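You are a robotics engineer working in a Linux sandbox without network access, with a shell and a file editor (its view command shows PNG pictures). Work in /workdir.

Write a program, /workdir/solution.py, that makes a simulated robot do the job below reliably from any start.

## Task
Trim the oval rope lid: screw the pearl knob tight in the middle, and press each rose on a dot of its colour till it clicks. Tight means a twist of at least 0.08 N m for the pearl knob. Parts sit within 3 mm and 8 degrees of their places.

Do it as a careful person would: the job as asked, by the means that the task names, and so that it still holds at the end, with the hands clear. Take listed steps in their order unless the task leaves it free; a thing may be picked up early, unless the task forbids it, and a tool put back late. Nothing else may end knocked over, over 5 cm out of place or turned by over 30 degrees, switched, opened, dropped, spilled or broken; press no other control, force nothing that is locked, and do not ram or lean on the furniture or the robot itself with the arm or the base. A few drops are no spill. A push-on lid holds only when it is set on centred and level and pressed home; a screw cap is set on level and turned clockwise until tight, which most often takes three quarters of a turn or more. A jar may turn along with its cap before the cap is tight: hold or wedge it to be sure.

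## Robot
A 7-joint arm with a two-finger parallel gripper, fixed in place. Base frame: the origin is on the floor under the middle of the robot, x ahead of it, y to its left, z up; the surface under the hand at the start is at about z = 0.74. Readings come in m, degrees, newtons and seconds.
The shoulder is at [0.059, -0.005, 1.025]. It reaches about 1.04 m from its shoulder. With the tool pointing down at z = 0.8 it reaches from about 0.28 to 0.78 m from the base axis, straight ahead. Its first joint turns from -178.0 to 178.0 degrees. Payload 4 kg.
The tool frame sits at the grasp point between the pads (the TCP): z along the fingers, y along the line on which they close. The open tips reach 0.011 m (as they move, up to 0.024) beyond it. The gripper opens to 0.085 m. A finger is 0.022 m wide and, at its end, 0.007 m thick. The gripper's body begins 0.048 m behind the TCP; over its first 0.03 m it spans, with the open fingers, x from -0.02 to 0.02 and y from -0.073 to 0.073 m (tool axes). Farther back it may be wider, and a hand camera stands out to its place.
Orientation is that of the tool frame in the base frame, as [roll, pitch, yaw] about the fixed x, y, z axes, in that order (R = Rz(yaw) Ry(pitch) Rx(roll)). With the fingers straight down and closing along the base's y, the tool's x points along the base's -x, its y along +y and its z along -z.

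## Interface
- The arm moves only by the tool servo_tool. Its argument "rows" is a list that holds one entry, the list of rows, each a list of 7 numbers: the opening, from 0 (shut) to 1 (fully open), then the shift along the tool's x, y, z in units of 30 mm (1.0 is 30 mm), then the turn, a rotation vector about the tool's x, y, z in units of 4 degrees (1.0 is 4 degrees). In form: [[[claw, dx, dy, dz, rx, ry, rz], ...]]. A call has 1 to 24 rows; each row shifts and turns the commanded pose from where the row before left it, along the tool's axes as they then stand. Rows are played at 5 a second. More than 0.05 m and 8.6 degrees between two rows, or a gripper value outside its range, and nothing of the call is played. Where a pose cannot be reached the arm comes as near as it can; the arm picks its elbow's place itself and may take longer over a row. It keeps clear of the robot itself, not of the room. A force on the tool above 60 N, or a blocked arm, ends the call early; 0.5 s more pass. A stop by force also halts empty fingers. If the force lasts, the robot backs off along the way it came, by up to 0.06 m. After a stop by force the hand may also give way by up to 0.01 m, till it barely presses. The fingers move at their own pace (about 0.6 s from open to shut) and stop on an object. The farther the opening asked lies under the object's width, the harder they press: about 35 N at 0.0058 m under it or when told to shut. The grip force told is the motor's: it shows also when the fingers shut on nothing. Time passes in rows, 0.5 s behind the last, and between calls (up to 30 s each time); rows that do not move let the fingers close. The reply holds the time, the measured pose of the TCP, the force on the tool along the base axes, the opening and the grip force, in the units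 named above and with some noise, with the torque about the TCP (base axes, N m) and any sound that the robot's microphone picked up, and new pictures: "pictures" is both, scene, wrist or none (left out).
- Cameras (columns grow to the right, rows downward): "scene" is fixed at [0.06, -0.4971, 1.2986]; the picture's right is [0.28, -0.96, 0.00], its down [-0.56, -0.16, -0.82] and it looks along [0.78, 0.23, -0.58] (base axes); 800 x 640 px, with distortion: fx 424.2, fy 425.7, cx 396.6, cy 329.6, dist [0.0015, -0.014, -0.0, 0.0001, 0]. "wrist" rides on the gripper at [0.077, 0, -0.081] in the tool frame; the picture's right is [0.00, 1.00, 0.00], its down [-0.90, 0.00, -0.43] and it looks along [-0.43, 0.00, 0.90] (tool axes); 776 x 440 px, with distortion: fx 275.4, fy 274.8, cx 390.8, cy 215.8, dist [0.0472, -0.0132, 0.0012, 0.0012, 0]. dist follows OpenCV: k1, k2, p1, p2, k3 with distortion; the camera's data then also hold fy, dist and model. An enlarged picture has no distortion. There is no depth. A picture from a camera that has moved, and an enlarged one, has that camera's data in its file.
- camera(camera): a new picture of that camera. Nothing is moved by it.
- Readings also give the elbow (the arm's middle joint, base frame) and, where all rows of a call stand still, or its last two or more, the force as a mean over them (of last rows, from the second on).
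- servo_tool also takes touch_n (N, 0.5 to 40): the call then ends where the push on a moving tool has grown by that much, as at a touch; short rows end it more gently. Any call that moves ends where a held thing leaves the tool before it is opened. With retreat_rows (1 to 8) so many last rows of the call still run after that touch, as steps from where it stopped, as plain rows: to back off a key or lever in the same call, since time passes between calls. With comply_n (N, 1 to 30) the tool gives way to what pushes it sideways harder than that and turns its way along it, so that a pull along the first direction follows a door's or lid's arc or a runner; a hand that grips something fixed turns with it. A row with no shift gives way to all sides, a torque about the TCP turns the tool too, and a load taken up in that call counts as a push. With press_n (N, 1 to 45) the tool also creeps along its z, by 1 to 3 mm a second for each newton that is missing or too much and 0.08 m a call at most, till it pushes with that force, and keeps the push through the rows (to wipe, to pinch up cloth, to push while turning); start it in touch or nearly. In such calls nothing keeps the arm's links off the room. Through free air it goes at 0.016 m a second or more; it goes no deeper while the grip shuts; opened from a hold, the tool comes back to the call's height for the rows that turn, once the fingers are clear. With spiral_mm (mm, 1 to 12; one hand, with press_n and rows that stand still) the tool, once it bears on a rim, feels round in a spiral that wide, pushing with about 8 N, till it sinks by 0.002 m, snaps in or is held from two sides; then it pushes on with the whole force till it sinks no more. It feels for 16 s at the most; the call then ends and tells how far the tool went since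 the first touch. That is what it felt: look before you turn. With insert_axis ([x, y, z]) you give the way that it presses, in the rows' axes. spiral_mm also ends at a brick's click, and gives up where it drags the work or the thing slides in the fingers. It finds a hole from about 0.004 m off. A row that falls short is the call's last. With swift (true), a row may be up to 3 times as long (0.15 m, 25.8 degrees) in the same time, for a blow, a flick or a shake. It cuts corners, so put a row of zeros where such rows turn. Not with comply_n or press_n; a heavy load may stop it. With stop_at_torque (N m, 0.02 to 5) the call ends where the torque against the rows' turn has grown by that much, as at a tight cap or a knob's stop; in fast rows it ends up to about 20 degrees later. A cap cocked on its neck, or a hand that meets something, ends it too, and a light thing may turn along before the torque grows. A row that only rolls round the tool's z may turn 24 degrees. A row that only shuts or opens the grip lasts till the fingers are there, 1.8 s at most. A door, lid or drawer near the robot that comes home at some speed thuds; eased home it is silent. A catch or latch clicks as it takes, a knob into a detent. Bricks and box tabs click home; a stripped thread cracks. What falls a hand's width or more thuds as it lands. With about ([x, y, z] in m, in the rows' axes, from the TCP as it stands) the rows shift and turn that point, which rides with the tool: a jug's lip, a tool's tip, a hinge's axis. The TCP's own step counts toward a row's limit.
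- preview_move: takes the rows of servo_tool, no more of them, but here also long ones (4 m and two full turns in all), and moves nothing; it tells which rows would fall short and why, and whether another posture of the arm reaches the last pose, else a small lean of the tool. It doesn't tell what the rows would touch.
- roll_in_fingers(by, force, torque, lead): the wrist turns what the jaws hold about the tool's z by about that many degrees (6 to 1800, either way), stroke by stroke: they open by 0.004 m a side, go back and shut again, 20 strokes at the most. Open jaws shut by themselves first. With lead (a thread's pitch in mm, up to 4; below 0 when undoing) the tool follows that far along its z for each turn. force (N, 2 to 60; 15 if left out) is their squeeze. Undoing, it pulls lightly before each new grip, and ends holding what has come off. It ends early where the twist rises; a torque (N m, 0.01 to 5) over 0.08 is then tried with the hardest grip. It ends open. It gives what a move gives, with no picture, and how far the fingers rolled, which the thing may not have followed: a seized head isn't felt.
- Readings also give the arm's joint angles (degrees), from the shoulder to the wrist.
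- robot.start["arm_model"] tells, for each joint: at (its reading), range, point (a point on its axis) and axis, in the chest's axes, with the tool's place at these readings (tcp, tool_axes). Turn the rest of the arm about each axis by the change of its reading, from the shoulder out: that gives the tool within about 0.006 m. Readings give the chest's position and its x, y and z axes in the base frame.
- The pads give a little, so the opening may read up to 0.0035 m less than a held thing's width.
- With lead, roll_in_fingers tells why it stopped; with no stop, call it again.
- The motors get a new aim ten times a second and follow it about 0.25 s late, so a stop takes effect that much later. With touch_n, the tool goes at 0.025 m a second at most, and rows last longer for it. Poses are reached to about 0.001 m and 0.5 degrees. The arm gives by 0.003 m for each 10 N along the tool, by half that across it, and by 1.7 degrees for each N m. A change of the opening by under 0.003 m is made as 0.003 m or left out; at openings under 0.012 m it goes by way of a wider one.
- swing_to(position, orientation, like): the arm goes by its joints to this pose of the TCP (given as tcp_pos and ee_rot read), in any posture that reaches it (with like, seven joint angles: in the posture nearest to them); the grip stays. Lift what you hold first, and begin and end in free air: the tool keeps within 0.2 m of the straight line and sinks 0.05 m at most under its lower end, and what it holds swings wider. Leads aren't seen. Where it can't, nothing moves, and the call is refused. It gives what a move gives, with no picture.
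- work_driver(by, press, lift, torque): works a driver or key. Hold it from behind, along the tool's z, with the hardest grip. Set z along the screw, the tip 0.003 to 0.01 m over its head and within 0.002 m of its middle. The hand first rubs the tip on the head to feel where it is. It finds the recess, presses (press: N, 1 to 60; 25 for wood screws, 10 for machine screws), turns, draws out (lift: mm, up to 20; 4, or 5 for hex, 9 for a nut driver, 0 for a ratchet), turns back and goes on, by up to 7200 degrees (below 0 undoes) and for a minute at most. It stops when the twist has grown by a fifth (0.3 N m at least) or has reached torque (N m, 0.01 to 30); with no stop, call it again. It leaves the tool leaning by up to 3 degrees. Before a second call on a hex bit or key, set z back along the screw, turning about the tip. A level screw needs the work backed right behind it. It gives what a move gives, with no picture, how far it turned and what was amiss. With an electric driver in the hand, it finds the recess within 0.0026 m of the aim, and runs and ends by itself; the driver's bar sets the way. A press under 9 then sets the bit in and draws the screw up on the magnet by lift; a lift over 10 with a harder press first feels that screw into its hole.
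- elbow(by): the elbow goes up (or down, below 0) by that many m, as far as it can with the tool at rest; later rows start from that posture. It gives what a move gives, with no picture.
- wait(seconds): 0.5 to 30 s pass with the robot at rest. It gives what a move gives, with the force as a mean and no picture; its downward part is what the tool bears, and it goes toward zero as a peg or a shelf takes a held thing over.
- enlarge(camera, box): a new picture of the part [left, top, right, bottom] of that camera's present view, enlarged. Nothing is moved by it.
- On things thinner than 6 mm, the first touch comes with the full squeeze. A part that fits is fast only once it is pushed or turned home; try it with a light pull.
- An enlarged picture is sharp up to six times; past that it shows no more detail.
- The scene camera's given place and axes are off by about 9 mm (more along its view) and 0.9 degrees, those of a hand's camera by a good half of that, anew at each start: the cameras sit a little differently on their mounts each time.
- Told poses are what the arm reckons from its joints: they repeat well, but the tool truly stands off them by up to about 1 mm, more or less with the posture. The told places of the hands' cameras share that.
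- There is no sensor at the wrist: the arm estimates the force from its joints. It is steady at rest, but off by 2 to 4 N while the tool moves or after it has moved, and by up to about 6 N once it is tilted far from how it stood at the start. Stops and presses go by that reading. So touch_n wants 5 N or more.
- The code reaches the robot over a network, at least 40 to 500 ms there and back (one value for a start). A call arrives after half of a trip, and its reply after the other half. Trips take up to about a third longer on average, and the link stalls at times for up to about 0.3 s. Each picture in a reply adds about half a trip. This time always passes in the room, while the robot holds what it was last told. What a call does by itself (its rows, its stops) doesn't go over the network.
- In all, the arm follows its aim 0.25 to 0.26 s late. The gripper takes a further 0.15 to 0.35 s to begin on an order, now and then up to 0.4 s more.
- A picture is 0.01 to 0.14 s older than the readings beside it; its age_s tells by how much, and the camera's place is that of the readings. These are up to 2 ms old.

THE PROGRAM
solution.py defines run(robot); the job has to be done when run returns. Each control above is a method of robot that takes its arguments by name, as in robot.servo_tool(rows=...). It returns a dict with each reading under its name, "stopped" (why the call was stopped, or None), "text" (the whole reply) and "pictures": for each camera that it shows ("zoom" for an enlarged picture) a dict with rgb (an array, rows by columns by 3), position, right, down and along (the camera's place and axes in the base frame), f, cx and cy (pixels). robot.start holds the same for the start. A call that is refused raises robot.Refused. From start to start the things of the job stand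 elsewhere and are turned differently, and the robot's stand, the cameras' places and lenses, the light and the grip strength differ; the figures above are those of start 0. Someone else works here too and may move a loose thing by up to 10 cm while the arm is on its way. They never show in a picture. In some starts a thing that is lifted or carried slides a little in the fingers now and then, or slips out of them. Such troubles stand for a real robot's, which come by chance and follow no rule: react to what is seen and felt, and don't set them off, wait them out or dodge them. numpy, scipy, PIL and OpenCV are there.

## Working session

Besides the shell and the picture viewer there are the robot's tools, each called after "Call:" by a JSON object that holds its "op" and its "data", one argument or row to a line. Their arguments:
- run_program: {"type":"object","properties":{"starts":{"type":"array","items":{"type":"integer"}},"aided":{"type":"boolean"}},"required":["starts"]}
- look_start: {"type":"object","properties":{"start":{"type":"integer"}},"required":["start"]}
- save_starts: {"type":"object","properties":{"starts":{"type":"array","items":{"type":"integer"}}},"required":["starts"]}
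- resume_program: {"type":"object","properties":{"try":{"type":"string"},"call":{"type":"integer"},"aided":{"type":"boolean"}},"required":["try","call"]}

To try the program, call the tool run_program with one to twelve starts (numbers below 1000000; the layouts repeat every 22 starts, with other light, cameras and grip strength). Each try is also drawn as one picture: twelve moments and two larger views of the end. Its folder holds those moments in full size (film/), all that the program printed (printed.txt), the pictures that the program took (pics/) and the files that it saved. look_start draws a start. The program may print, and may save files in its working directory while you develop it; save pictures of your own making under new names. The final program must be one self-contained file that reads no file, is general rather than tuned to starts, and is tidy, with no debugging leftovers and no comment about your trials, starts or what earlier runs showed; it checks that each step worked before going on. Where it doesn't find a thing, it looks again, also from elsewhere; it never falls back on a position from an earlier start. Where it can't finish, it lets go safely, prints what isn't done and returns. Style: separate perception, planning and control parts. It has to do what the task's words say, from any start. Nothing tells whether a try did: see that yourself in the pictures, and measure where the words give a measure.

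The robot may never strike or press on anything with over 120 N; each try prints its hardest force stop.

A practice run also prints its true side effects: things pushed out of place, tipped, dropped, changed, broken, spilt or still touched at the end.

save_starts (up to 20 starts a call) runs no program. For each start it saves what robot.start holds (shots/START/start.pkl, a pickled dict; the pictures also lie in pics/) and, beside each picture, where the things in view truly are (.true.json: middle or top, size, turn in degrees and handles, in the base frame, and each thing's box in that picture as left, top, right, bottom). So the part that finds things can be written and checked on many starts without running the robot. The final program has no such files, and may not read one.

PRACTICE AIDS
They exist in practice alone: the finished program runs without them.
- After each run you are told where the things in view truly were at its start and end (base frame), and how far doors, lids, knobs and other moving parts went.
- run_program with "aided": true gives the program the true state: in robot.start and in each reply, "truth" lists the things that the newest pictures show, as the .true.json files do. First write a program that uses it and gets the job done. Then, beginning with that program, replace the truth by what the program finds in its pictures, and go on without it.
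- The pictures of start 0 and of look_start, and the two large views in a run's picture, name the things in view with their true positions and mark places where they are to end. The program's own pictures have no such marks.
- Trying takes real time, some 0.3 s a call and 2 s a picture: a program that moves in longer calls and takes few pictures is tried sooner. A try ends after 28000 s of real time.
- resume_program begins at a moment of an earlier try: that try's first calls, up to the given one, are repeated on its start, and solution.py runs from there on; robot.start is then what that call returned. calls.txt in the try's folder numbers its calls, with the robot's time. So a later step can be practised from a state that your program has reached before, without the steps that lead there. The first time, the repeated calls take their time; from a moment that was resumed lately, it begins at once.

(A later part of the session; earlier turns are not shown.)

```bash
cd /workdir; cat src/b1_lid.py
```

```text
# ======================================================================================
# Perception: the camera
# ======================================================================================

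BOARD_COLOUR = np.array([1.25, 1.0, 1.3])  # red, green and blue in white light


@dataclass(frozen=True, eq=False)
class Shot:
    """A picture of the hand camera, with the hand's state when it was taken."""
    picture: dict
    tool: Pose
    opening: float


@dataclass(frozen=True, eq=False)
class Calibration:
    mount: np.ndarray = field(default_factory=lambda: np.zeros(6))  # shift and turn in the camera's own axes
    balance: np.ndarray = field(default_factory=lambda: np.ones(3))  # gains that take out the colour cast


class View:
    """A shot with the camera's errors taken out."""

    def __init__(self, shot, calibration):
        picture = shot.picture
        told = Rotation.from_matrix(np.column_stack([picture["right"], picture["down"], picture["along"]]))
        self.shot = shot
        self.rgb = picture["rgb"]
        self.balance = calibration.balance
        self.pos = picture["position"] + told.apply(calibration.mount[:3])
        self.axes = (told * Rotation.from_rotvec(calibration.mount[3:])).as_matrix()
        self.focal = np.array([picture["f"], picture.get("fy", picture["f"])])
        self.centre = np.array([picture["cx"], picture["cy"]])
        self.distortion = np.array(picture.get("dist", np.zeros(5)), float)
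        self.size = np.array(self.rgb.shape[1::-1])

    def project(self, points):
        local = (points - self.pos) @ self.axes
        x, y = np.moveaxis(local[..., :2] / np.maximum(local[..., 2:], 1e-3), -1, 0)
        k1, k2, p1, p2, k3 = self.distortion
        r2 = np.minimum(x * x + y * y, 3.2)
        radial = 1 + r2 * (k1 + r2 * (k2 + r2 * k3))
        return np.stack([x * radial + 2 * p1 * x * y + p2 * (r2 + 2 * x * x),
                         y * radial + 2 * p2 * x * y + p1 * (r2 + 2 * y * y)], -1) * self.focal + self.centre

    def pixels_per_metre(self, point):
        return self.focal[0] / max((point - self.pos) @ self.axes[:, 2], 0.01)

    def box_around(self, points):
        pixels = self.project(points)
        return np.clip(np.array([pixels.min(0), pixels.max(0) + 1]), 0, self.size).astype(int)

    def sample(self, image, points):
        pixels = np.clip(self.project(points), -10, 10000).astype(np.float32)
        return cv2.remap(image, pixels[..., 0], pixels[..., 1], cv2.INTER_LINEAR)

    def unhidden(self, parts=()):
        """One where neither the fingers nor the given parts are in the way."""
        mask = np.ones(self.rgb.shape[:2], np.float32)
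        gap = self.shot.opening / 2
        tip = 0.024 - 0.0135 * (self.shot.opening / FULL_OPENING) ** 3
        blocks = [(0.012, (gap - 0.001, gap + 0.009), (tip + 0.001, tip - 0.039)),
                  (0.015, (gap + 0.003, gap + 0.018), (tip - 0.012, tip - 0.045)),
                  (0.021, (gap - 0.006, gap + 0.036), (tip - 0.036, tip - 0.065)),
                  (0.021, (0.0, 0.075), (-0.045, -0.06))]
        for half, ys, zs in blocks:
            for side in (-1, 1):
                corners = np.array([(x, side * y, z) for x in (-half, half) for y in ys for z in zs])
                paint_hull(mask, self.project(self.shot.tool.pos + corners @ self.shot.tool.axes.T), 0.0)
        for part in parts:
            if (part.middle - self.pos) @ self.axes[:, 2] > part.shape.height:
                paint_hull(mask, self.project(part.middle + 1.15 * (np.vstack(part.bodies) - part.middle)), 0.0)
        return mask


def paint_hull(image, pixels, value):
    hull = cv2.convexHull(np.clip(pixels * 16, -1e6, 1e6).astype(np.int32))
    cv2.fillConvexPoly(image, hull, value, shift=4)


def chroma(rgb):
    """Colour without brightness: the shares of red, green and blue."""
    lifted = rgb.astype(np.float32) + 6.0
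    return lifted / lifted.sum(axis=-1, keepdims=True)


def is_purple(rgb):
    red, green, blue = np.moveaxis(chroma(rgb), -1, 0)
    return (blue > green + 0.015) & (red > green + 0.01) & (red < blue + 0.11)


def white_balance(views):
    """The gains that give the board its known colour."""
    colour = np.median(np.vstack([view.rgb[is_purple(view.rgb) & (view.unhidden() > 0)] for view in views]), axis=0)
    return BOARD_COLOUR * colour[1] / colour


# ======================================================================================
# Perception: the lid and the board
# ======================================================================================

PLAN_CELL = 0.002


def plan_grid(height):
    """Points at one height all over the work place."""
    x, y = np.meshgrid(np.arange(0.3, 1.0, PLAN_CELL), np.arange(-0.9, 0.9, PLAN_CELL), indexing="ij")
    return np.dstack([x, y, np.full(x.shape, height)])


def board_cells(views, grid):
    """The cells that show the board's purple, and those within its outline."""
    purple = np.any([view.sample(is_purple(view.rgb) * view.unhidden(), grid) > 0.5 for view in views], axis=0)
    labels, count = ndimage.label(ndimage.binary_opening(purple, iterations=4))
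    inside = np.zeros(purple.shape, np.uint8)
    if count:
        areas = np.bincount(labels.ravel())[1:]
        paint_hull(inside, np.argwhere(np.isin(labels, 1 + np.flatnonzero(areas > 0.15 * areas.max())))[:, ::-1], 1)
    return purple, inside > 0


def find_board(views, lid):
    grid = plan_grid(lid.centre[2] - LID_THICKNESS)
    cells = grid[board_cells(views, grid)[1]]
    (x, y), sides, angle = cv2.minAreaRect(cells[:, :2].astype(np.float32))
    if np.abs(np.sort(sides) - 2 * BOARD_HALF).max() > 0.05:
        raise Setback("the board was not seen whole")
    return Slab("purple", np.array([x, y, grid[0, 0, 2]]), BOARD_THICKNESS,
                lid.yaw + (angle - lid.yaw + 45) % 90 - 45, BOARD_HALF)


def find_lid(view):
    """Rough place of the lid, the one large thing on the board, or None."""
    grid = plan_grid(TABLE_HEIGHT + BOARD_THICKNESS + LID_THICKNESS)
    purple, inside = board_cells([view], grid)
    filled = ndimage.binary_fill_holes(inside & ~purple & (view.sample(view.unhidden(), grid) > 0.5))
    core = grid[ndimage.distance_transform_edt(filled) * PLAN_CELL > LID_HALF[1] - 0.025]
    if len(core) * PLAN_CELL ** 2 < 0.004:
        return None
    long_side = np.linalg.eigh(np.cov(core[:, :2].T))[1][:, 1]
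    return Lid(core.mean(axis=0), bearing(long_side * np.sign(long_side[0])))


def fit_dot(view, colours, clear, guess):
    """Middle of the round dot near guess and its colour against the rope, or None."""
    angles = np.linspace(0, 2 * np.pi, 72, endpoint=False)
    spokes = np.stack([np.cos(angles), np.sin(angles), 0 * angles], axis=1)
    centre, radius = guess.copy(), DOT_RADIUS
    for span in (0.008, 0.004, 0.003):
        radii = radius + np.linspace(-span, span, 41)
        points = centre + spokes[:, None] * radii[None, :, None]
        usable = view.sample(clear, points).min(axis=1) > 0.99
        if usable.sum() < 30:
            return None
        profiles = view.sample(colours, points[usable])
        inner = view.sample(colours, centre + spokes[usable, None] * radius * np.linspace(0.45, 0.7, 4)[None, :, None])
        colour, rope = np.median(inner, axis=(0, 1)), np.median(profiles[:, -4:], axis=(0, 1))
        contrast = colour - rope
        if np.linalg.norm(contrast) < 0.008:
            return None
        share = np.clip((profiles - rope) @ contrast / (contrast @ contrast), 0, 1.5)
        fall = -ndimage.gaussian_filter1d(share, 2.0, axis=1, order=1, mode="nearest")
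        edge = spokes[usable, :2] * radii[fall.argmax(axis=1), None]
        fit = least_squares(lambda v: np.append(np.linalg.norm(edge - v[:2], axis=1) - v[2], v[2] - DOT_RADIUS),
                            [0, 0, radius], loss="cauchy", f_scale=3e-4, x_scale=1e-3)
        centre[:2] += fit.x[:2]
        radius = fit.x[2]
    if np.mean(np.abs(fit.fun) < 6e-4) < 0.6 or abs(radius - DOT_RADIUS) > 0.0025:
        return None
    return centre, contrast


def fit_dots(view, lid, indices, hiding=()):
    colours, clear = chroma(view.rgb), view.unhidden(hiding)
    found = {index: fit_dot(view, colours, clear, lid.place(index)) for index in indices}
    return {index: dot for index, dot in found.items() if dot}


def align_lid(view, lid, indices, hiding=()):
    """The lid shifted and turned onto those of its dots that the view shows, and their number."""
    def moved(v):
        return replace(lid, centre=lid.centre + [v[0], v[1], 0.0], yaw=lid.yaw + v[2] * 1000)

    def misses(v):
        return np.append([(moved(v).place(index) - dot[0])[:2] for index, dot in dots.items()], 0.3 * v[2])

    for _ in range(2):
        dots = fit_dots(view, lid, indices, hiding)
        if dots:
            lid = moved(least_squares(misses, np.zeros(3), loss="soft_l1", f_scale=0.001, x_scale=1e-3).x)
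    return lid, len(dots)


def name_dots(contrasts):
    """Kinds of the parts for the dots, from the dots' colours against the rope."""
    rim = range(1, len(contrasts))
    yellow = sorted(rim, key=lambda index: contrasts[index][2] - contrasts[index][1])[:2]
    red = sorted(set(rim) - set(yellow), key=lambda index: -contrasts[index][0])[:2]
    return ("knob",) + tuple("yellow" if index in yellow else "red" if index in red else "pink" for index in rim)


def calibrate(shots, lid):
    """The camera's mounting error and the lid's true place, from the dots in several shots."""
    mount, indices = np.zeros(6), range(len(DOT_PATTERN))
    for _ in range(3):
        seen = []
        for shot in shots:
            view = View(shot, Calibration(mount))
            dots = fit_dots(view, align_lid(view, lid, indices)[0], indices)
            if dots:
                seen.append((shot, dots, view.project(np.array([dot[0] for dot in dots.values()]))))
        if len(seen) < 4:
            raise Setback("the dots of the lid were not seen well enough")

        def misses(v):
            guess = Lid(v[6:9], v[9] * 1000)
            terms = [0.3 * v[:6] / [0.004, 0.004, 0.012, 0.008, 0.008, 0.008]]
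            for shot, dots, pixels in seen:
                view, places = View(shot, Calibration(v[:6])), np.array([guess.place(index) for index in dots])
                terms.append(1000 * (view.project(places) - pixels).ravel() / view.pixels_per_metre(guess.centre))
            return np.concatenate(terms)

        fit = least_squares(misses, np.r_[mount, lid.centre, lid.yaw / 1000], loss="soft_l1", f_scale=0.5, x_scale=1e-3)
        mount, lid = fit.x[:6], Lid(fit.x[6:9], fit.x[9] * 1000)
    contrasts = [[dots[index][1] for _, dots, _ in seen if index in dots] for index in indices]
    if np.median(np.abs(fit.fun)) > 0.8 or not all(contrasts):
        raise Setback("the views of the lid do not agree")
    return mount, replace(lid, kinds=name_dots([np.median(values, axis=0) for values in contrasts]))
```

```bash
cd /workdir; cat src/b2_parts.py
```

```text
# ======================================================================================
# Perception: the parts
# ======================================================================================

# A material's tone (red share less green share, blue share less green share) lies on a line from
# its brightly lit to its shaded look, with some spread.
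MATERIALS = {
    "purple": ((0.03, 0.035), (0.075, 0.09), 0.014),
    "rope": ((0.0, 0.0), (0.003, -0.035), 0.011),
    "wood": ((0.0, -0.01), (0.05, -0.11), 0.015),
    "mat": ((-0.04, -0.04), (-0.1, -0.1), 0.015),
    "red": ((0.5, 0.0), (0.8, 0.0), 0.045),
    "pink": ((0.19, 0.05), (0.38, 0.05), 0.025),
    "yellow": ((0.13, -0.33), (0.2, -0.26), 0.035),
    "green": ((-0.05, -0.07), (-0.22, -0.21), 0.028),
    "brass": ((0.06, -0.21), (0.16, -0.16), 0.032),
    "pearl": ((0.01, -0.06), (0.06, -0.085), 0.025),
    "knob dot": ((0.01, -0.09), (0.11, -0.24), 0.035),
    "red dot": ((0.25, 0.0), (0.52, 0.0), 0.03),
    "pink dot": ((0.01, 0.01), (0.15, 0.04), 0.018),
    "yellow dot": ((0.0, -0.1), (0.07, -0.29), 0.03),
}
FAIR_MISFIT, WORST_MISFIT = 1.5, 4.0  # in spreads
LEAST_SUPPORT = 0.3


class Colours:
    """The colours that a view shows toward some points, set against what lies behind those points."""

    def __init__(self, view, points, scene, hiding):
        red, green, blue = np.moveaxis(chroma(cv2.GaussianBlur(view.sample(view.rgb, points) * view.balance, (0, 0), 0.8)), -1, 0)
        self.tone = np.dstack([red - green, blue - green])
        self.visible = view.sample(view.unhidden(hiding), points)
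        self.backdrop = np.minimum(self.misfit("wood"), self.misfit("mat"))
        run = (points - view.pos) / np.maximum(view.pos[2] - points[..., 2:], 1e-3)
        for slab in scene.supports + scene.lid.dots + scene.lid.pegs:
            levels = slab.top[2] - np.unique([0.0, slab.thickness / 2, slab.thickness])
            distances = [slab.distance(view.pos + run * (view.pos[2] - level)) for level in levels]
            self.backdrop[distances[0] < -0.003] = 1.0
            near = np.min(distances, axis=0) < 0.0015
            self.backdrop[near] = np.minimum(self.backdrop[near], self.misfit(slab.material, near))

    def misfit(self, material, where=...):
        """From 0 where the colour is the material's to 1 where it surely is not."""
        lit, shaded, spread = (np.array(value, np.float32) for value in MATERIALS[material])
        offset, line = self.tone[where] - lit, shaded - lit
        share = np.clip(offset @ line / (line @ line), 0, 1)
        spreads = np.linalg.norm(offset - share[..., None] * line, axis=-1) / spread
        return np.clip((spreads - FAIR_MISFIT) / (WORST_MISFIT - FAIR_MISFIT), 0, 1)

    def favour(self, material):
        """From -1 where the backdrop fits far better to 1 where the material does; zero where hidden."""
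        return (self.backdrop - self.misfit(material)) * self.visible


class Patch:
    """The evidence for a part in one view, on a small square across the line of sight."""
    CELL, COUNT = 0.0005, 170

    def __init__(self, view, scene, part, hiding):
        self.eye = view.pos
        self.axes = frame_along(part.middle - view.pos)
        self.scale = np.linalg.norm(part.middle - view.pos) / self.CELL
        offsets = (np.dstack(np.indices((self.COUNT, self.COUNT))[::-1]) - self.COUNT / 2) * self.CELL
        colours = Colours(view, part.middle + offsets @ self.axes[:, :2].T, scene, hiding)
        self.visible = colours.visible
        head, foot = (colours.favour(material) for material in part.materials)
        self.favours = [head, foot]

    def silhouette(self, part):
        """1 where the head would show, 2 where the foot would."""
        labels = np.zeros((self.COUNT, self.COUNT), np.uint8)
        head_in_front = (self.eye - part.middle) @ part.axis > 0
        for index in (1, 0) if head_in_front else (0, 1):
            local = (part.bodies[index] - self.eye) @ self.axes
            paint_hull(labels, local[:, :2] / local[:, 2:] * self.scale + self.COUNT / 2, index + 1)
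        return labels

    def evidence(self, part):
        """The area that speaks for the part, less that which speaks against it."""
        labels = self.silhouette(part)
        return sum(favour[labels == index + 1].sum() for index, favour in enumerate(self.favours)) * self.CELL ** 2


def evidence(patches, part):
    """In units of the part's cross section, and as a mean over the views."""
    return sum(patch.evidence(part) for patch in patches) / (np.pi * part.shape.radius ** 2 * len(patches))


def support(patches, part):
    """The share of the part's visible outline that looks as it should, less what looks alike around it."""
    area = total = 0.0
    for patch in patches:
        inside = patch.silhouette(part) > 0
        around = (cv2.distanceTransform(np.uint8(~inside), cv2.DIST_L2, 3) * Patch.CELL // 0.003) == 1
        area += patch.visible[inside].sum()
        total += patch.evidence(part) - np.maximum(np.maximum(*patch.favours)[around], 0).sum() * 3 * Patch.CELL ** 2
    return total / max(area * Patch.CELL ** 2, 0.5 * np.pi * part.shape.radius ** 2)


def best_fit(patches, variant, count, step=3.0, penalty=lambda shifts: 0.0):
    """The variant(shifts in mm) with the most evidence."""
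    def cost(shifts):
        return penalty(shifts) - evidence(patches, variant(shifts))

    shifts = np.zeros(count)
    for size in (step, 1.0):
        simplex = shifts + np.vstack([np.zeros(count), size * np.eye(count)])
        shifts = minimize(cost, shifts, method="Nelder-Mead",
                          options={"initial_simplex": simplex, "xatol": size / 8, "fatol": 1.0}).x
    return variant(shifts)


def fit_level(patches, part):
    """The part slid and turned over its ground to where the views show it."""
    def variant(shifts):
        turn = turn_z(4 * shifts[2]) if part.stance not in ("upright", "inverted") else np.eye(3)
        middle = part.middle + [shifts[0] / 1000, shifts[1] / 1000, 0.0]
        return Part(part.kind, middle + turn @ (part.head - part.middle), turn @ part.axis)

    return best_fit(patches, variant, 2 if part.stance in ("upright", "inverted") else 3)


def fit_freely(patches, part):
    def variant(shifts):
        turn = Rotation.from_rotvec(frame_along(part.axis) @ [4 * shifts[3], 4 * shifts[4], 0.0], degrees=True)
        return Part(part.kind, part.head + shifts[:3] / 1000, turn.apply(part.axis))

    return best_fit(patches, variant, 5)


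def fit_resting(patches, scene, kind, place):
    """The best of the ways in which a part can rest near place."""
    tilt = Part(kind, place, UP).shape.lying_slope
    axes = [UP] + [turn_z(heading) @ turn_y(tilt)[:, 2] for heading in range(0, 360, 60)] + [-UP] * (kind != "knob")
    fits = [fit_level(patches, scene.resting(kind, place, axis)) for axis in axes]
    best = max(fits, key=lambda fit: evidence(patches, fit) + 0.04 * (fit.stance == "upright"))
    return fit_level(patches, scene.resting(kind, best.head, best.axis, scene.ground(best.middle)))


def candidates(views, scene, margin):
    """Places on the board or within margin of it that have a part's colours, as (strength, kind, place)."""
    grid = plan_grid(scene.board.top[2] + 0.024)
    rows, columns = np.nonzero(scene.board.distance(grid) < margin)
    grid = grid[rows.min():rows.max(), columns.min():columns.max()]
    seen = [Colours(view, grid, scene, [scene.seated(index) for index in scene.fitted]) for view in views]
    found = []
    for kind in {scene.lid.kinds[index] for index in scene.free_dots}:
        materials = Part(kind, UP, UP).materials
        strength = np.max([ndimage.gaussian_filter(np.maximum(*map(colours.favour, materials)), 0.007 / PLAN_CELL)
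                           * (ndimage.gaussian_filter(colours.favour(materials[0]), 0.004 / PLAN_CELL) > 0.15)
                           for colours in seen], axis=0)
        peaks = (strength == ndimage.maximum_filter(strength, int(0.03 / PLAN_CELL))) & (strength > 0.15)
        found += sorted(((value, kind, place) for value, place in zip(strength[peaks], grid[peaks])),
                        key=lambda item: -item[0])[:6]
    return sorted(found, key=lambda item: -item[0])


def find_parts(views, scene, margin):
    """The loose parts that the views show."""
    seated = [scene.seated(index) for index in scene.fitted]
    found = []
    for _, kind, place in candidates(views, scene, margin):
        if any(other.kind == kind and level_distance(other.head, place) < 0.02 for _, other in found):
            continue
        guess = scene.resting(kind, place, UP)
        patches = [Patch(view, scene, guess, seated) for view in views]
        patches = [patch for patch in patches if patch.visible[patch.silhouette(guess) > 0].mean() > 0.4]
        if not patches:
            continue
        part = fit_resting(patches, scene, kind, place)
        if len(patches) > 1:
            free = fit_freely(patches, part)
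            if evidence(patches, free) > evidence(patches, part) + 0.12:
                part = free
        found.append((support(patches, part), part))
    parts = []
    for share, part in sorted(found, key=lambda item: -item[0]):
        if share > LEAST_SUPPORT and all(np.linalg.norm(part.middle - other.middle) > 0.022 for other in parts + seated):
            parts.append(part)
    return parts


def inspect_part(view, scene, part):
    """The part as a close view shows it, or None if it is not there."""
    patches = [Patch(view, scene, part, scene.parts(but=part))]
    same, other = fit_level(patches, part), fit_resting(patches, scene, part.kind, part.head)
    best = other if evidence(patches, other) > evidence(patches, same) + 0.06 else same
    return best if support(patches, best) > LEAST_SUPPORT else None
```

```bash
cd /workdir; cat src/c_plan.py; cat src/d_control.py
```

```text
# ======================================================================================
# Planning
# ======================================================================================

TIP_REACH = 0.0235  # of the finger tips beyond the TCP, with a part between them
FINGER_HALF_WIDTH = 0.011
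FINGER_PLAY = 0.016  # the open fingers stand this much wider than the part
HOVER = 0.04
LEAN_RANGE = (-34.0, 64.0)  # beyond it the camera or the palm meets the board
FITTING_LEAN = {"knob": 0.0, "rose": 12.0}


@dataclass(frozen=True, eq=False)
class Grasp:
    pose: Pose
    width: float  # of the part between the pads

    @property
    def opening(self):
        return self.width + FINGER_PLAY


@dataclass(frozen=True, eq=False)
class Handling:
    """A grasp and, unless the part goes straight to the lid, where to set it down."""
    grasp: Grasp
    set_down: Pose = None


class Reach:
    """The arm as upper arm, forearm and hand, with the elbow up."""
    LEAST_BEND = 20.0

    def __init__(self, start):
        model = start["arm_model"]
        points = np.array(model["point"])
        self.shoulder = points[1] + start["chest position"]
        self.upper = np.linalg.norm(points[3] - points[1])
        self.fore = np.linalg.norm(points[5] - points[3])
        self.hand = np.linalg.norm(np.array(model["tcp"]) - points[5])
        self.span = np.sqrt(self.upper ** 2 + self.fore ** 2
                            + 2 * self.upper * self.fore * np.cos(np.radians(self.LEAST_BEND)))

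    def wrist(self, pose):
        return pose.pos - self.hand * pose.axes[:, 2] - self.shoulder

    def azimuth(self, place):
        return bearing(place[:2] - self.shoulder[:2])

    def joints(self, pose):
        """The seven joint angles, or None if the pose is too far."""
        wrist = self.wrist(pose)
        far = np.linalg.norm(wrist)
        if far > self.span + 1e-6:
            return None
        bend = np.arccos((far ** 2 - self.upper ** 2 - self.fore ** 2) / (2 * self.upper * self.fore))
        rise = np.arcsin(wrist[2] / far) + np.arctan2(self.fore * np.sin(bend), self.upper + self.fore * np.cos(bend))
        shoulder, elbow = 90.0 - np.degrees(rise), np.degrees(bend)
        hand = (turn_z(bearing(wrist)) @ turn_y(shoulder + elbow)).T @ pose.axes @ turn_z(180.0)
        return np.array([bearing(wrist), shoulder, 0.0, elbow, -bearing(hand[:, 2]),
                         np.degrees(np.arccos(np.clip(hand[2, 2], -1, 1))), bearing(-hand[2])])

    def strain(self, pose):
        """Zero for an easy pose, growing toward joint limits and singular postures; None if out of reach."""
        joints = self.joints(pose)
        if joints is None:
            return None
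        _, _, _, elbow, twist, flex, roll = np.abs(joints)
        if twist > 110 or roll > 150 or not 14 < flex < 111:
            return None
        return (max(0.0, 35 - elbow) + max(0.0, 30 - flex) + max(0.0, flex - 100) + max(0.0, roll - 110) / 2) / 15

    def pulled_in(self, pose):
        """The pose, moved toward the robot as far as needed to reach it."""
        wrist = self.wrist(pose)
        out = np.hypot(wrist[0], wrist[1])
        excess = max(0.0, out - np.sqrt(self.span ** 2 - wrist[2] ** 2))
        return pose.shifted(-excess / out * np.array([wrist[0], wrist[1], 0.0]))


def between(reach, start, goal):
    """Closely spaced poses on the straight way from start to goal, kept within reach."""
    count = int(np.ceil(max(np.linalg.norm(goal.pos - start.pos) / 0.025,
                            np.hypot(goal.yaw - start.yaw, goal.lean - start.lean) / 7.0, 1)))
    return [reach.pulled_in(Pose(start.pos + t * (goal.pos - start.pos), start.yaw + t * (goal.yaw - start.yaw),
                                 start.lean + t * (goal.lean - start.lean)))
            for t in np.linspace(0, 1, count + 1)[1:]]


def glide(reach, start, goal):
    """The straight way if the wrist can follow it, else one with the fingers down in between."""
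    straight = between(reach, start, goal)
    if abs(goal.yaw - start.yaw) < 15 or all(reach.strain(pose) is not None for pose in straight):
        return straight
    stops = [start, replace(start, lean=0.0), replace(goal, lean=0.0), goal]
    return [pose for leg in zip(stops, stops[1:]) for pose in between(reach, *leg)]


def hand_points(opening):
    """Points on the outside of the gripper, the camera and the wrist, in the tool frame."""
    def block(xs, ys, zs):
        return np.array([(x, side * y, z) for x in xs for y in ys for z in zs for side in (-1, 1)])

    gap = opening / 2
    ring = np.radians(np.arange(0, 360, 30))
    return np.vstack([
        block((-0.011, 0, 0.011), (gap, gap + 0.0075), (TIP_REACH, 0.012, 0.003)),
        block((-0.0135, 0, 0.0135), (gap, gap + 0.016), (0.0, -0.013)),
        block((-0.02, 0, 0.02), (gap - 0.005, gap + 0.012, gap + 0.028), (-0.02, -0.034)),
        block((-0.02, 0.02), (0.0, 0.02, 0.04, 0.06, 0.073), (-0.048, -0.063, -0.078)),
        block((0.058, 0.08, 0.1), (0.0, 0.022), (-0.07, -0.11)),
        block((0.06, 0.09), (0.0, 0.025, 0.048), (-0.15, -0.18)),
        [(0.046 * np.cos(a), 0.046 * np.sin(a), z) for a in ring for z in (-0.085, -0.11, -0.135, -0.16, -0.22, -0.3)]])


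def outline_rings(part, count=12):
    """Rings round the sole, the top of the foot, the middle of the head and the top."""
    shape = part.shape
    side = np.cross(part.axis, UP if abs(part.axis[2]) < 0.9 else [1.0, 0.0, 0.0])
    side /= np.linalg.norm(side)
    angles = np.linspace(0, 2 * np.pi, count, endpoint=False)[:, None]
    ring = np.cos(angles) * side + np.sin(angles) * np.cross(part.axis, side)
    levels = [(0.0, shape.foot_radius), (shape.foot_height, shape.foot_radius),
              (shape.head_level, shape.head_radius), (shape.height, shape.head_radius)]
    return np.vstack([part.sole + level * part.axis + radius * ring for level, radius in levels])


class Planner:
    """Chooses grasps, places to set parts down, and ways between poses."""

    def __init__(self, reach, scene):
        self.reach = reach
        self.scene = scene

    # ---- clearance

    def clearance(self, points, ignore=None):
        """Least distance of points from the lid, the leaflet, the room's sides and the other parts."""
        scene = self.scene
        height = points[:, 2]

        def from_prism(level_gap, top):
            return np.hypot(np.maximum(level_gap, 0), np.maximum(height - top, 0)).min()

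        def from_post(place, radius, top):
            return from_prism(np.linalg.norm(points[:, :2] - place[:2], axis=1) - radius, top)

        lid_top = scene.lid.centre[2]
        ahead, aside = ((points[:, :2] - scene.board_centre[:2]) @ turn_z(scene.board_yaw)[:2, :2]).T
        leaflet = BOARD_HALF[0] + 0.02 + 0.4 * (height - lid_top + LID_THICKNESS + BOARD_THICKNESS)
        gaps = [(leaflet - ahead).min(), BOARD_HALF[1] + 0.25 - np.abs(aside).max()]
        if ignore is None or scene.jig_distance(ignore.head) > 0:
            gaps.append(from_prism(scene.jig_distance(points), lid_top))
        if ignore is not None and scene.board_distance(ignore.head) > 0:
            gaps.append(from_prism(scene.board_distance(points), lid_top - LID_THICKNESS))
        gaps += [from_post(scene.lid.place(i), 0.003, lid_top + PEG_HEIGHT) for i in range(len(scene.lid.dots))]
        for part in scene.loose + list(scene.fitted.values()):
            if part is not ignore:
                shape = part.shape
                if part.stance == "lying":
                    gaps += [from_post(part.head, shape.head_radius + 0.002, part.head[2] + shape.head_radius),
                             from_post(part.sole + 0.006 * part.axis, 0.016, part.head[2] + shape.head_radius)]
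                else:
                    gaps.append(from_post(part.head, shape.head_radius, part.middle[2] + shape.height / 2))
        return min(gaps)

    def cost(self, pose, opening, part, hover=HOVER):
        """How awkward it is to stand at a part and to rise from there; None if it can't be done."""
        strains = [self.reach.strain(pose), self.reach.strain(pose.raised(hover))]
        if None in strains:
            return None
        room = self.clearance(pose.pos + hand_points(opening) @ pose.axes.T, ignore=part)
        if room < 0.002:
            return None
        return max(strains) + 4 * max(0.0, 1 - room / 0.012) ** 2

    # ---- grasps

    def grasp_pose(self, part, yaw, lean):
        """The head lies between the pads as deep as the ground under the finger tips allows."""
        pose = Pose(part.head, yaw, lean)
        cos, sin = np.cos(np.radians(lean)), abs(np.sin(np.radians(lean)))
        lacking = (TIP_REACH * cos + FINGER_HALF_WIDTH * sin + 0.003
                   - (part.head[2] - float(self.scene.ground(part.head))))
        back = float(np.clip(lacking / cos, 0.002, 0.013))
        return pose.shifted(-back * pose.axes[:, 2]).raised(max(0.0, lacking - back * cos))

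    def grasp_at(self, part, yaw, lean):
        lengthwise = part.stance == "lying" and abs(np.sin(np.radians(yaw - part.heading))) > 0.7
        pose = self.grasp_pose(part, yaw, lean)
        if lengthwise:
            return Grasp(pose.shifted((part.middle - part.head) * [1, 1, 0]), part.shape.height + 0.006)
        return Grasp(pose, 2 * part.shape.head_radius)

    def ranked_grasps(self, part, options):
        """The feasible ones of options (yaw, lean, penalty), best first."""
        azimuth = self.reach.azimuth(part.head)
        found = []
        for yaw, lean, penalty in options:
            grasp = self.grasp_at(part, azimuth + wrap(yaw - azimuth), lean)
            cost = self.cost(grasp.pose, grasp.opening, part)
            if cost is not None:
                found.append((cost + penalty + abs(wrap(yaw - azimuth)) / 120, grasp))
        return [grasp for _, grasp in sorted(found, key=lambda item: item[0])]

    def fitting_grasps(self, part):
        """Grasps with which an upright part can go onto the lid."""
        lean = FITTING_LEAN["knob" if part.kind == "knob" else "rose"]
        return self.ranked_grasps(part, [(yaw, lean, 0.0) for yaw in range(-180, 180, 10)])

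    def turning_grasps(self, part):
        """Grasps from which a quarter turn about the closing line brings a part nearer to upright."""
        low, high = LEAN_RANGE
        leans = [(high - 4, 0.0), (high, 0.3), (high - 8, 0.3), (low + 4, 0.5), (low, 0.8), (low + 8, 0.8)]
        if part.stance == "lying":
            return self.ranked_grasps(part, [(part.heading + (180 if lean > 0 else 0), lean, penalty)
                                             for lean, penalty in leans])
        return self.ranked_grasps(part, [(yaw, lean, penalty) for yaw in range(-180, 180, 15) for lean, penalty in leans])

    def moving_grasps(self, part):
        """Any grasps that can carry a part as it is."""
        if part.stance == "lying":
            yaws = [(part.heading + side + skew, abs(skew) / 10 + (0.7 if side % 180 else 0.0))
                    for side in (0, 90, 180, 270) for skew in (0, -8, 8, -16, 16)]
        else:
            yaws = [(yaw, 0.0) for yaw in range(-180, 180, 10)]
        return self.ranked_grasps(part, [(yaw, lean, penalty + abs(lean) / 40)
                                         for yaw, penalty in yaws for lean in range(-20, 61, 10)])

    def onward_grasps(self, part):
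        return self.fitting_grasps(part) if part.stance == "upright" else self.turning_grasps(part)

    # ---- handling

    def handling(self, part):
        """The next thing to do with a part so that it gets onto the lid."""
        if part.stance == "upright":
            for grasp in self.fitting_grasps(part):
                return Handling(grasp)
            options = []
        else:
            options = [(grasp, self.turned_lean(part, grasp.pose)) for grasp in self.turning_grasps(part)[:4]]
        options += [(grasp, grasp.pose.lean) for grasp in self.moving_grasps(part)[:8]]
        for grasp, lean in options:
            set_down = self.set_down_pose(part, grasp, lean)
            if set_down:
                return Handling(grasp, set_down)
        raise Setback(f"no way to take the {part.name} where it is")

    @staticmethod
    def turned_lean(part, pose):
        turn = angle_between(part.axis, UP) if part.stance == "lying" else 90.0
        return pose.lean - np.copysign(turn, pose.lean)

    def free_spots(self, part):
        """Open places on the board, with a cost that grows with the way there."""
        scene = self.scene
        grid = np.array([(x, y, 0.0) for x in np.arange(-0.11, 0.081, 0.02) for y in np.arange(-0.38, 0.381, 0.02)])
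        spots = scene.board_centre + grid @ turn_z(scene.board_yaw).T
        room = scene.jig_distance(spots) + 0.01
        for other in scene.loose:
            if other is not part:
                room = np.minimum(room, np.linalg.norm(spots[:, :2] - other.head[:2], axis=1) - 0.016)
        cost = (np.linalg.norm(spots[:, :2] - part.head[:2], axis=1) / 0.15 + np.maximum(0, 0.075 - room) / 0.02
                + np.maximum(0, scene.board_distance(spots) + 0.08) / 0.04)
        return [(cost[i], spots[i]) for i in np.argsort(cost) if room[i] > 0.04]

    def set_down_pose(self, part, grasp, lean):
        """Where to set a part down, the tool leaning as given, so that the next step is easy."""
        held = grasp.pose.to_tool(part)
        best_cost, best = np.inf, None
        for spot_cost, spot in self.free_spots(part):
            if spot_cost >= best_cost:
                break
            azimuth = self.reach.azimuth(spot)
            for yaw in azimuth + np.arange(-135, 136, 15):
                total = spot_cost + abs(yaw - grasp.pose.yaw) / 120
                if total >= best_cost:
                    continue
                carried = Pose(np.zeros(3), yaw, lean).to_base(held)
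                landed = self.scene.resting(part.kind, spot, carried.axis)
                pose = Pose(landed.head - carried.head, yaw, lean)
                cost = self.cost(pose, grasp.opening, part)
                if cost is None or total + cost >= best_cost:
                    continue
                onward = self.onward_cost(landed, part)
                if onward is not None and total + cost + onward < best_cost:
                    best_cost, best = total + cost + onward, pose
        return best

    def onward_cost(self, landed, part):
        """Cost of the following grasp, allowing for a landing that is a little off."""
        azimuth = self.reach.azimuth(landed.head)
        farther = replace(landed, head=landed.head + turn_z(azimuth) @ [0.015, 0.0, 0.0])
        if landed.stance == "lying":
            yaw = azimuth + wrap(landed.heading + 180 - azimuth)
            needed = [(yaw + skew, LEAN_RANGE[1] - 4) for skew in (-12, 12)]
        else:
            needed = [(azimuth, 0.0)]
        grasps = [self.grasp_at(farther, yaw, lean) for yaw, lean in needed]
        costs = [self.cost(grasp.pose, grasp.opening, part) for grasp in grasps]
        return None if None in costs else max(costs)

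    def fitting_pose(self, held, index, lean, near_yaw):
        """The pose in which a held part sits on its dot."""
        seated = self.scene.seated(index)
        opening = 2 * held.shape.head_radius + FINGER_PLAY
        found = []
        for yaw in self.reach.azimuth(seated.head) + np.arange(-60, 61, 10):
            pose = self.aligned(held, index, yaw, lean)
            cost = self.cost(pose, opening, seated, hover=0.025)
            if cost is not None:
                found.append((cost + abs(yaw - self.reach.azimuth(seated.head)) / 60 + abs(yaw - near_yaw) / 300, pose))
        if not found:
            raise Setback(f"no way to bring the {held.name} onto its dot")
        return min(found, key=lambda item: item[0])[1]

    def aligned(self, held, index, yaw, lean):
        carried = Pose(np.zeros(3), yaw, lean).to_base(held)
        return Pose(self.scene.lid.place(index) - carried.sole, yaw, lean)

    # ---- ways

    def route(self, start, goal, opening, held=None):
        """Up as far as the things in between need, across, and down to goal."""
        body = hand_points(opening)
        if held:
            body = np.vstack([body, outline_rings(held)])
        margin = 0.008 if held else 0.02
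        for lift in np.arange(0.0, 0.121, 0.005):
            level = min(start.pos[2], goal.pos[2]) + lift
            first, last = (pose.raised(max(0.0, level - pose.pos[2])) for pose in (start, goal))
            across = glide(self.reach, first, last)
            if all(self.clearance(pose.pos + body @ pose.axes.T) >= margin for pose in [first] + across):
                break
        way = (glide(self.reach, start, first) if level > start.pos[2] else []) + across
        return way + (glide(self.reach, last, goal) if level > goal.pos[2] else [])


# ======================================================================================
# Control
# ======================================================================================

FULL_OPENING = 0.085
SHUT_ON_PART = 0.018  # far enough under any part's width for the full squeeze
ROW_SHIFT, ROW_TURN, ROWS_PER_CALL = 0.03, 4.0, 24


class Arm:
    """Moves the tool through poses and keeps track of what was commanded, held and heard."""

    def __init__(self, robot):
        self.robot = robot
        self.reach = Reach(robot.start)
        self.reply = robot.start
        self.opening = FULL_OPENING
        self.holding = False
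        self.heard = []
        self.resync()

    # ---- readings

    @property
    def pos(self):
        return np.array(self.reply["tcp_pos"], float)

    @property
    def axes(self):
        return Rotation.from_euler("xyz", self.reply["ee_rot"], degrees=True).as_matrix()

    @property
    def pose(self):
        """The measured pose; the last joint tells which way round the yaw is to be counted."""
        axes = self.axes
        rough = self.reach.azimuth(self.pos) + self.reply["joint angles"][6]
        yaw = rough + wrap(bearing(axes[:, 1]) + 90 - rough)
        return Pose(self.pos, yaw, float(np.degrees(np.arctan2(axes[2, 0], -axes[2, 2]))))

    def resync(self):
        self.aim = (self.pos, self.axes)

    def call(self, tool, **arguments):
        try:
            self.reply = getattr(self.robot, tool)(**arguments)
        except self.robot.Refused as refusal:
            raise Setback(f"{tool} was refused: {refusal}") from None
        self.heard += [line for line in self.reply["text"].splitlines() if line.startswith("heard")]
        return self.reply

    def photo(self, box=None):
        if box is None:
            picture = self.robot.camera(camera="wrist")["pictures"]["wrist"]
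        else:
            picture = self.robot.enlarge(camera="wrist", box=[int(v) for v in np.ravel(box)])["pictures"]["zoom"]
        return Shot(picture, self.pose, self.reply["opening"])

    # ---- motion

    def still_rows(self, count):
        return [[self.opening / FULL_OPENING] + [0.0] * 6] * count

    def rows_to(self, pose, step):
        pos, axes = self.aim
        turn = Rotation.from_matrix(axes.T @ pose.axes).as_rotvec(degrees=True)
        count = int(np.ceil(max(np.linalg.norm(pose.pos - pos) / step, np.linalg.norm(turn) / 8.0, 1)))
        rows = []
        for _ in range(count):
            shift = (pose.pos - pos) @ axes / count
            rows.append([self.opening / FULL_OPENING, *map(float, shift / ROW_SHIFT), *map(float, turn / count / ROW_TURN)])
            axes = axes @ Rotation.from_rotvec(turn / count, degrees=True).as_matrix()
        self.aim = (pose.pos, pose.axes)
        return rows

    def play(self, rows, **options):
        """Plays rows; tells whether they all ran."""
        for first in range(0, len(rows), ROWS_PER_CALL):
            reply = self.call("servo_tool", rows=[rows[first:first + ROWS_PER_CALL]], **options)
            cut_short = reply["stopped"] or "out of reach" in reply["text"]
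            if cut_short:
                self.resync()
            self.check_hold()
            if cut_short:
                return False
        return True

    def follow(self, poses, step=0.04):
        """Through free air to the last of poses."""
        for _ in range(3):
            if not self.play([row for pose in poses for row in self.rows_to(pose, step)] + self.still_rows(1)):
                raise Setback(f"the arm stopped on its way: {self.reply['stopped'] or 'out of reach'}")
            poses = poses[-1:]
            skew = Rotation.from_matrix(self.axes.T @ poses[0].axes).magnitude()
            if np.linalg.norm(self.pos - poses[0].pos) < 0.0025 and np.degrees(skew) < 1.0:
                return
            self.resync()

    def feel_to(self, pose, force, step=0.004):
        """Slowly toward pose; tells whether something was touched on the way."""
        return not self.play(self.rows_to(pose, step), touch_n=force)

    def unfold_to(self, pose):
        """From any posture into the one that the planner reckons with."""
        orientation = Rotation.from_matrix(pose.axes).as_euler("xyz", degrees=True)
        self.call("swing_to", position=pose.pos.tolist(), orientation=orientation.tolist(),
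                  like=self.reach.joints(pose).tolist())
        self.resync()

    def press(self, force, rows, **options):
        """Pushes straight down; the aim is left where the push took it."""
        self.play(self.still_rows(rows), press_n=force, insert_axis=(-UP @ self.axes).tolist(), **options)
        self.resync()

    # ---- fingers

    def set_opening(self, opening):
        self.holding = False
        if abs(opening - self.opening) > 0.001 or abs(opening - self.reply["opening"]) > 0.003:
            self.opening = opening
            self.play(self.still_rows(1))

    def grip(self):
        self.set_opening(SHUT_ON_PART)
        self.holding = True
        self.check_hold()

    def check_hold(self):
        if self.holding and self.reply["opening"] < SHUT_ON_PART + 0.004:
            self.holding = False
            raise Setback("nothing is between the fingers")
```

```bash
cd /workdir; cat src/e_job.py; cat src/x_aided.py; cat src/y_log.py; cat tmp/ds.py
```

```text
# ======================================================================================
# The job
# ======================================================================================

SURVEY_POSE = Pose(np.array([0.585, 0.0, 1.0]), 0.0, 25.0)
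LOOK_HEIGHT = 0.04  # of a part's sole over its dot, for the last look
TIGHT_TORQUE = 0.2  # N m, well over what the knob needs
ATTEMPTS = 14


class Job:
    def __init__(self, robot):
        self.arm = Arm(robot)
        self.mount = np.zeros(6)
        self.scene = None
        self.planner = None
        self.held = None

    # ---- looking

    def view(self, around=None):
        """What the hand camera sees; enlarged to the given points, if any."""
        view = View(self.arm.photo(), self.mount)
        return view if around is None else View(self.arm.photo(view.box_around(around)), self.mount)

    def shot_from(self, pose):
        self.arm.follow(glide(self.arm.reach, self.arm.pose, pose))
        return self.arm.photo()

    def learn_scene(self):
        """Finds the lid, calibrates the camera on it and finds the board and the parts."""
        self.arm.unfold_to(SURVEY_POSE)
        for aside in (0.0, -0.2, 0.2, -0.4, 0.4):
            first = self.shot_from(SURVEY_POSE.shifted([0.0, aside, 0.0]))
            lid = find_lid(View(first, self.mount))
            if lid:
                break
        else:
            raise Setback("the lid was not found")
        wide = [self.shot_from(pose) for pose in self.survey_poses(lid)]
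        azimuth = self.arm.reach.azimuth(lid.centre)
        close = [self.shot_from(Pose(lid.centre + offset, azimuth + yaw, lean)) for offset, yaw, lean in
                 [([-0.01, 0, 0.11], 85, 0), ([0, 0, 0.085], 0, 12), ([-0.01, 0, 0.11], -85, 0)]]
        self.mount, lid = calibrate([first] + wide + close, lid)
        views = [View(shot, self.mount) for shot in [first] + wide]
        self.scene = Scene(lid, *find_board(views, lid))
        self.planner = Planner(self.arm.reach, self.scene)
        self.scene.loose = find_parts(views, self.scene)

    @staticmethod
    def survey_poses(lid):
        return [SURVEY_POSE.shifted([0.0, lid.centre[1] + aside, 0.0]) for aside in (0.18, -0.26)]

    def search(self):
        views = [View(self.shot_from(pose), self.mount) for pose in self.survey_poses(self.scene.lid)]
        self.scene.loose = find_parts(views, self.scene)

    # ---- handling

    def travel(self, goal):
        self.arm.follow(self.planner.route(self.arm.pose, goal, self.arm.reply["opening"], self.held))

    def choose(self, index):
        kind, place = self.scene.lid.kind(index), self.scene.lid.place(index)
        parts = [part for part in self.scene.loose if part.kind == kind]
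        if not parts:
            raise Setback(f"no loose {self.scene.seated(index).name} was found")
        return min(parts, key=lambda part: level_distance(part.head, place))

    def line_up(self, part):
        """Hovers over a part until a close look bears out the plan."""
        for _ in range(4):
            handling = self.planner.handling(part)
            self.arm.set_opening(handling.grasp.opening)
            self.travel(handling.grasp.pose.raised(HOVER))
            seen = inspect_part(self.view(part.middle + 0.04 * CUBE), self.scene, part)
            if seen is None:
                raise Setback(f"the {part.name} is not where it was")
            self.scene.swap(part, seen)
            steady = level_distance(seen.head, part.head) < 0.008 and angle_between(seen.axis, part.axis) < 8
            part = seen
            if steady:
                return part, self.planner.handling(part)
        raise Setback(f"the {part.name} does not stay in place")

    def pick(self, part, grasp):
        self.arm.set_opening(grasp.opening)
        if level_distance(self.arm.pos, grasp.pose.pos) > 0.012 or abs(self.arm.pose.yaw - grasp.pose.yaw) > 12:
            self.travel(grasp.pose.raised(HOVER))
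        self.arm.follow([grasp.pose.raised(0.028)])
        if self.arm.feel_to(grasp.pose, force=9.0):
            raise Setback(f"the fingers met something over the {part.name}")
        self.arm.grip()
        self.held = self.arm.pose.to_tool(part)
        self.held = replace(self.held, head=self.held.head - [0.0, self.arm.pose.to_tool(part).head[1] - grasp.pose.to_tool(part).head[1], 0.0])
        self.scene.swap(part, None)
        self.arm.follow([grasp.pose.raised(0.012)], step=0.012)

    def put_down(self, pose):
        self.travel(pose.raised(0.012))
        self.arm.feel_to(pose.raised(-0.002), force=6.0, step=0.003)
        part = self.arm.pose.to_base(self.held)
        self.let_go()
        axis = UP if part.stance == "upright" else -UP if part.stance == "inverted" else turn_z(part.heading)[:, 0]
        self.scene.swap(None, self.scene.resting(part.kind, part.head, axis))

    def let_go(self):
        self.held = None
        self.arm.set_opening(self.arm.reply["opening"] + FINGER_PLAY)
        self.arm.follow([self.arm.reach.pulled_in(self.arm.pose.raised(HOVER))], step=0.02)

    # ---- fitting

    def bring_onto_peg(self, index):
        """Sets the held part on its peg; returns the pose in which it would be fully home."""
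        lean = round(self.arm.pose.lean)
        pose = self.planner.fitting_pose(self.held, index, lean, self.arm.pose.yaw)
        self.travel(pose.raised(LOOK_HEIGHT))
        place = self.scene.lid.place(index)
        carried = self.arm.pose.to_base(self.held)
        view = self.view(np.vstack([place + 0.025 * CUBE * [1, 1, 0], carried.middle + 0.02 * CUBE]))
        self.held = inspect_held(view, self.held)
        dots = fit_dots(view, self.scene.lid, [index], [self.arm.pose.to_base(self.held)])
        print("   dot", index, dots and ((dots[index][0] - place) * 1000).round(1))
        if dots:
            self.scene.lid = replace(self.scene.lid, centre=self.scene.lid.centre + dots[index][0] - place)
        pose = self.planner.aligned(self.held, index, pose.yaw, pose.lean)
        self.arm.follow([pose.raised(PEG_HEIGHT + 0.006)], step=0.012)
        self.arm.feel_to(pose.raised(-0.002), force=6.0, step=0.002)
        print("   gap", ((self.arm.pos - pose.pos) * 1000).round(1))
        return pose

    def press_rose(self, index):
        self.arm.heard.clear()
        home = self.bring_onto_peg(index)
        if self.arm.pos[2] - home.pos[2] > 0.004:
            self.arm.press(10, 4, spiral_mm=5)
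        for force in (15, 25, 35, 45):
            if not self.arm.heard:
                self.arm.press(force, 6)
        print("   pressed", force, self.arm.heard, ((self.arm.pos - home.pos) * 1000).round(1))
        self.arm.press(1, 6)
        self.let_go()

    def screw_knob(self, index):
        home = self.bring_onto_peg(index)
        self.arm.press(6, 4, spiral_mm=4)
        print("   spiral", ((self.arm.pos - home.pos) * 1000).round(1))
        self.held = None
        self.arm.holding = False
        for _ in range(5):
            reply = self.arm.call("roll_in_fingers", by=900, force=25, torque=TIGHT_TORQUE, lead=THREAD_PITCH_MM)
            self.arm.resync()
            if "stopped" in reply["text"]:
                break
        self.arm.opening = reply["opening"]
        self.arm.follow([self.arm.pose.raised(HOVER)], step=0.02)

    def fit(self, index):
        for _ in range(ATTEMPTS):
            try:
                part, handling = self.line_up(self.choose(index))
                self.pick(part, handling.grasp)
                if handling.set_down:
                    self.put_down(handling.set_down)
                    continue
                (self.screw_knob if part.kind == "knob" else self.press_rose)(index)
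                self.scene.fitted[index] = self.scene.seated(index)
                return
            except Setback as setback:
                print("SETBACK", setback)
                self.held = None
                self.arm.resync()
                self.let_go()
                self.arm.follow([self.arm.reach.pulled_in(self.arm.pose.raised(0.05))])
                self.search()

    def work(self):
        self.learn_scene()
        lid = self.scene.lid
        for kind in ("knob",) + ROSE_COLOURS:
            for index in range(len(lid.dots)):
                if lid.kind(index) == kind:
                    self.fit(index)
        self.shot_from(Pose(lid.centre + [-0.05, 0, 0.16], 0, 20))


def run(robot):
    Job(robot).work()
def true_parts(pic):
    out=[]
    for t in pic.get('truth') or []:
        if t['name'] not in ('press rose','pearl knob'): continue
        sh=KNOB if t['name']=='pearl knob' else ROSE
        tilt=np.radians(t['tilt']); ax=turn_z(t['yaw'])@np.array([0,-np.sin(tilt),np.cos(tilt)])
        c=np.array(t['centre'])+[0,-0.001,0]
        out.append(Part('knob' if sh is KNOB else 'rose',c+(sh.head_level-sh.height/2)*ax,ax))
    return out
def find_parts(views, scene):
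    found=[]
    for v in views:
        for p in true_parts(v.shot.picture):
            if any(level_distance(p.head,q.head)<0.01 for q in found+list(scene.fitted.values())): continue
            if v.sample(v.unhidden(),p.head[None,None])[0,0]<0.99: continue
            if p.kind!='knob':
                r,g,b=np.median(v.sample(chroma(v.rgb),(p.head+0.005*p.axis+0.005*CUBE)[None]),axis=(0,1))
                p=replace(p,kind='yellow' if g-b>0.1 else 'red' if r>0.62 else 'pink')
            found.append(scene.resting(p.kind,p.head,p.axis))
    print('   found',[(p.kind,p.stance,p.head[:2].round(3).tolist()) for p in found])
    return found
def inspect_part(view, scene, part):
    for p in true_parts(view.shot.picture):
        if (p.kind=='knob')==(part.kind=='knob') and level_distance(p.head,part.head)<0.02: return scene.resting(part.kind,p.head,p.axis)
def inspect_held(view, held):
    c=view.shot.tool.to_base(held)
    for p in true_parts(view.shot.picture):
        if np.linalg.norm(p.head-c.head)<0.02:
            print('   held off',((p.head-c.head)*1000).round(1),'tilt',round(angle_between(p.axis,UP)))
            if np.linalg.norm(p.head-c.head)>0.0025: return replace(held,head=view.shot.tool.to_tool(p).head)
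    return held


import pickle as _pk, sys as _sys, builtins as _bi, traceback as _tb
_LOG=[]; _OUT=[]
def print(*a,**k): _OUT.append(' '.join(str(x) for x in a))
class _Rec:
    def __init__(s,robot): s._r=robot; s.start=robot.start; s.Refused=robot.Refused
    def __getattr__(s,name):
        f=getattr(s._r,name)
        def g(**kw):
            r=f(**kw)
            fr=_sys._getframe(1); chain=[]; job=None
            while fr:
                if fr.f_code.co_name not in ('g','call','play','run','work','_run','<module>','<listcomp>'): chain.append(fr.f_code.co_name)
                if isinstance(fr.f_locals.get('self'),Job): job=fr.f_locals['self']
                if fr.f_code.co_name=='run': break
                fr=fr.f_back
            tag='/'.join(chain[::-1])
            skip=('t:','tcp_pos','ee_rot','wrist_f','wrist_t','opening','gripper_f','joint','elbow','chest')
            ex=[l[:150] for l in r['text'].split('\n') if not l.startswith(skip)]
            e={'tag':tag,'name':name,'reply':{k:v for k,v in r.items() if k not in('pictures','text')}}
            for c,p in r.get('pictures',{}).items():
                if 'truth' in r: p['truth']=r['truth']
                e['pic']={**p,'rgb':cv2.imencode('.png',p['rgb'])[1]}
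                if job is not None:
                    po=job.arm.pose; e['tool']=(po.pos,po.yaw,po.lean); e['opening']=job.arm.reply['opening']; e['mount']=job.mount
                    e['held']=job.held and (job.held.kind,job.held.head,job.held.axis)
                    if job.scene:
                        sc=job.scene; e['scene']=dict(lid=(sc.lid.centre,sc.lid.yaw,sc.lid.dots),board=(sc.board_centre,sc.board_yaw),loose=[(p.kind,p.head,p.axis) for p in sc.loose],fitted=list(sc.fitted))
            _LOG.append(e)
            if 'tcp_pos' in r and name not in ('camera','enlarge'):
                o={k:v for k,v in kw.items() if k in('touch_n','press_n','spiral_mm','by','stop_at_torque')}
                _OUT.append(f"#{len(_LOG)} t={r['t']} {tag} {o or ''} p={r['tcp_pos']} F={r['wrist_force']} T={r['wrist_torque'][2]} o={r['opening']} g={r['gripper_force']} q={[round(x) for x in r['joint angles']]} {ex or ''}")
            else: _OUT.append(f"#{len(_LOG)} {tag} {name}")
            return r
        return g
_run=run
def run(robot):
    try: _run(_Rec(robot))
    except Exception: _OUT.append(_tb.format_exc()); _bi.print('CRASH',_OUT[-1][-500:])
    _pk.dump(_LOG,open('log.pkl','wb')); open('trace.txt','w').write('\n'.join(_OUT)+'\n')
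    _bi.print('setbacks',sum('SETBACK' in l or 'Setback' in l for l in _OUT))
import sys; sys.path.insert(0,'/workdir'); sys.path.insert(0,'/workdir/tmp')
import glob,lg,numpy as np,cv2,time
exec(''.join(open('/workdir/src/'+f).read() for f in ('a_head.py','b1_lid.py','b2_parts.py','c_plan.py')))
def scene_of(e):
    s=e['scene']; c,y,d=s['lid']; lid=Lid(c,y,tuple(k if isinstance(k,str) else k[0] for k in d))
    sc=Scene(lid,Slab('purple',np.array([*s['board'][0][:2],c[2]-LID_THICKNESS]),BOARD_THICKNESS,s['board'][1],BOARD_HALF))
    sc.loose=[Part(*p) for p in s['loose']]; sc.fitted=set(s['fitted'])
    return sc
def shot_of(e): return Shot({**e['pic'],'rgb':lg.rgb(e)},Pose(*e['tool']),e['opening'])
def view_of(e): return View(shot_of(e),Calibration(e['mount'],e.get('balance',np.ones(3))))
def truth(e,bias=(0,-0.001,0)):
    out=[]
    for t in e['pic'].get('truth') or []:
        if t['name'] not in ('press rose','pearl knob'): continue
        sh=KNOB if t['name']=='pearl knob' else ROSE
        tilt=np.radians(t['tilt']); ax=turn_z(t['yaw'])@np.array([0,-np.sin(tilt),np.cos(tilt)])
        c=np.array(t['centre'])+bias
        out.append(Part('knob' if sh is KNOB else 'rose',c+(sh.head_level-sh.height/2)*ax,ax))
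    return out
def entries(run):
    L=lg.load(run); P=[e for e in L if 'pic' in e]
    first=[e for e in P if 'scene' in e][0]
    bal=first['balance'] if 'balance' in first else white_balance([view_of(e) for e in P[:3]])
    for e in P:
        e['balance']=bal
        if 'scene' not in e: e['scene']=first['scene']; e['mount']=first['mount']
    return P
def runs(*pats): return [r[len('/workdir/runs/'):] for p in pats for r in sorted(glob.glob('/workdir/runs/'+p))]
def show(view,patch,ref,parts,txt=''):
    N=Patch.COUNT; offs=(np.dstack(np.indices((N,N))[::-1])-N/2)*Patch.CELL
    im=view.sample(view.rgb,ref.middle+offs@patch.axes[:,:2].T); im=(255*(im/255.)**0.7).astype(np.uint8)
    h,f=patch.favours; ev=(np.dstack([np.maximum(h,0),np.maximum(f,0),np.maximum(0,-np.maximum(h,f))*0.6])*255).astype(np.uint8)
    for p,col in zip(parts,((0,255,255),(255,255,255))):
        lab=patch.silhouette(p); edge=(lab!=np.roll(lab,1,0))|(lab!=np.roll(lab,1,1))
        im[edge]=col; ev[edge]=col
    return np.hstack([im,ev]),txt
```

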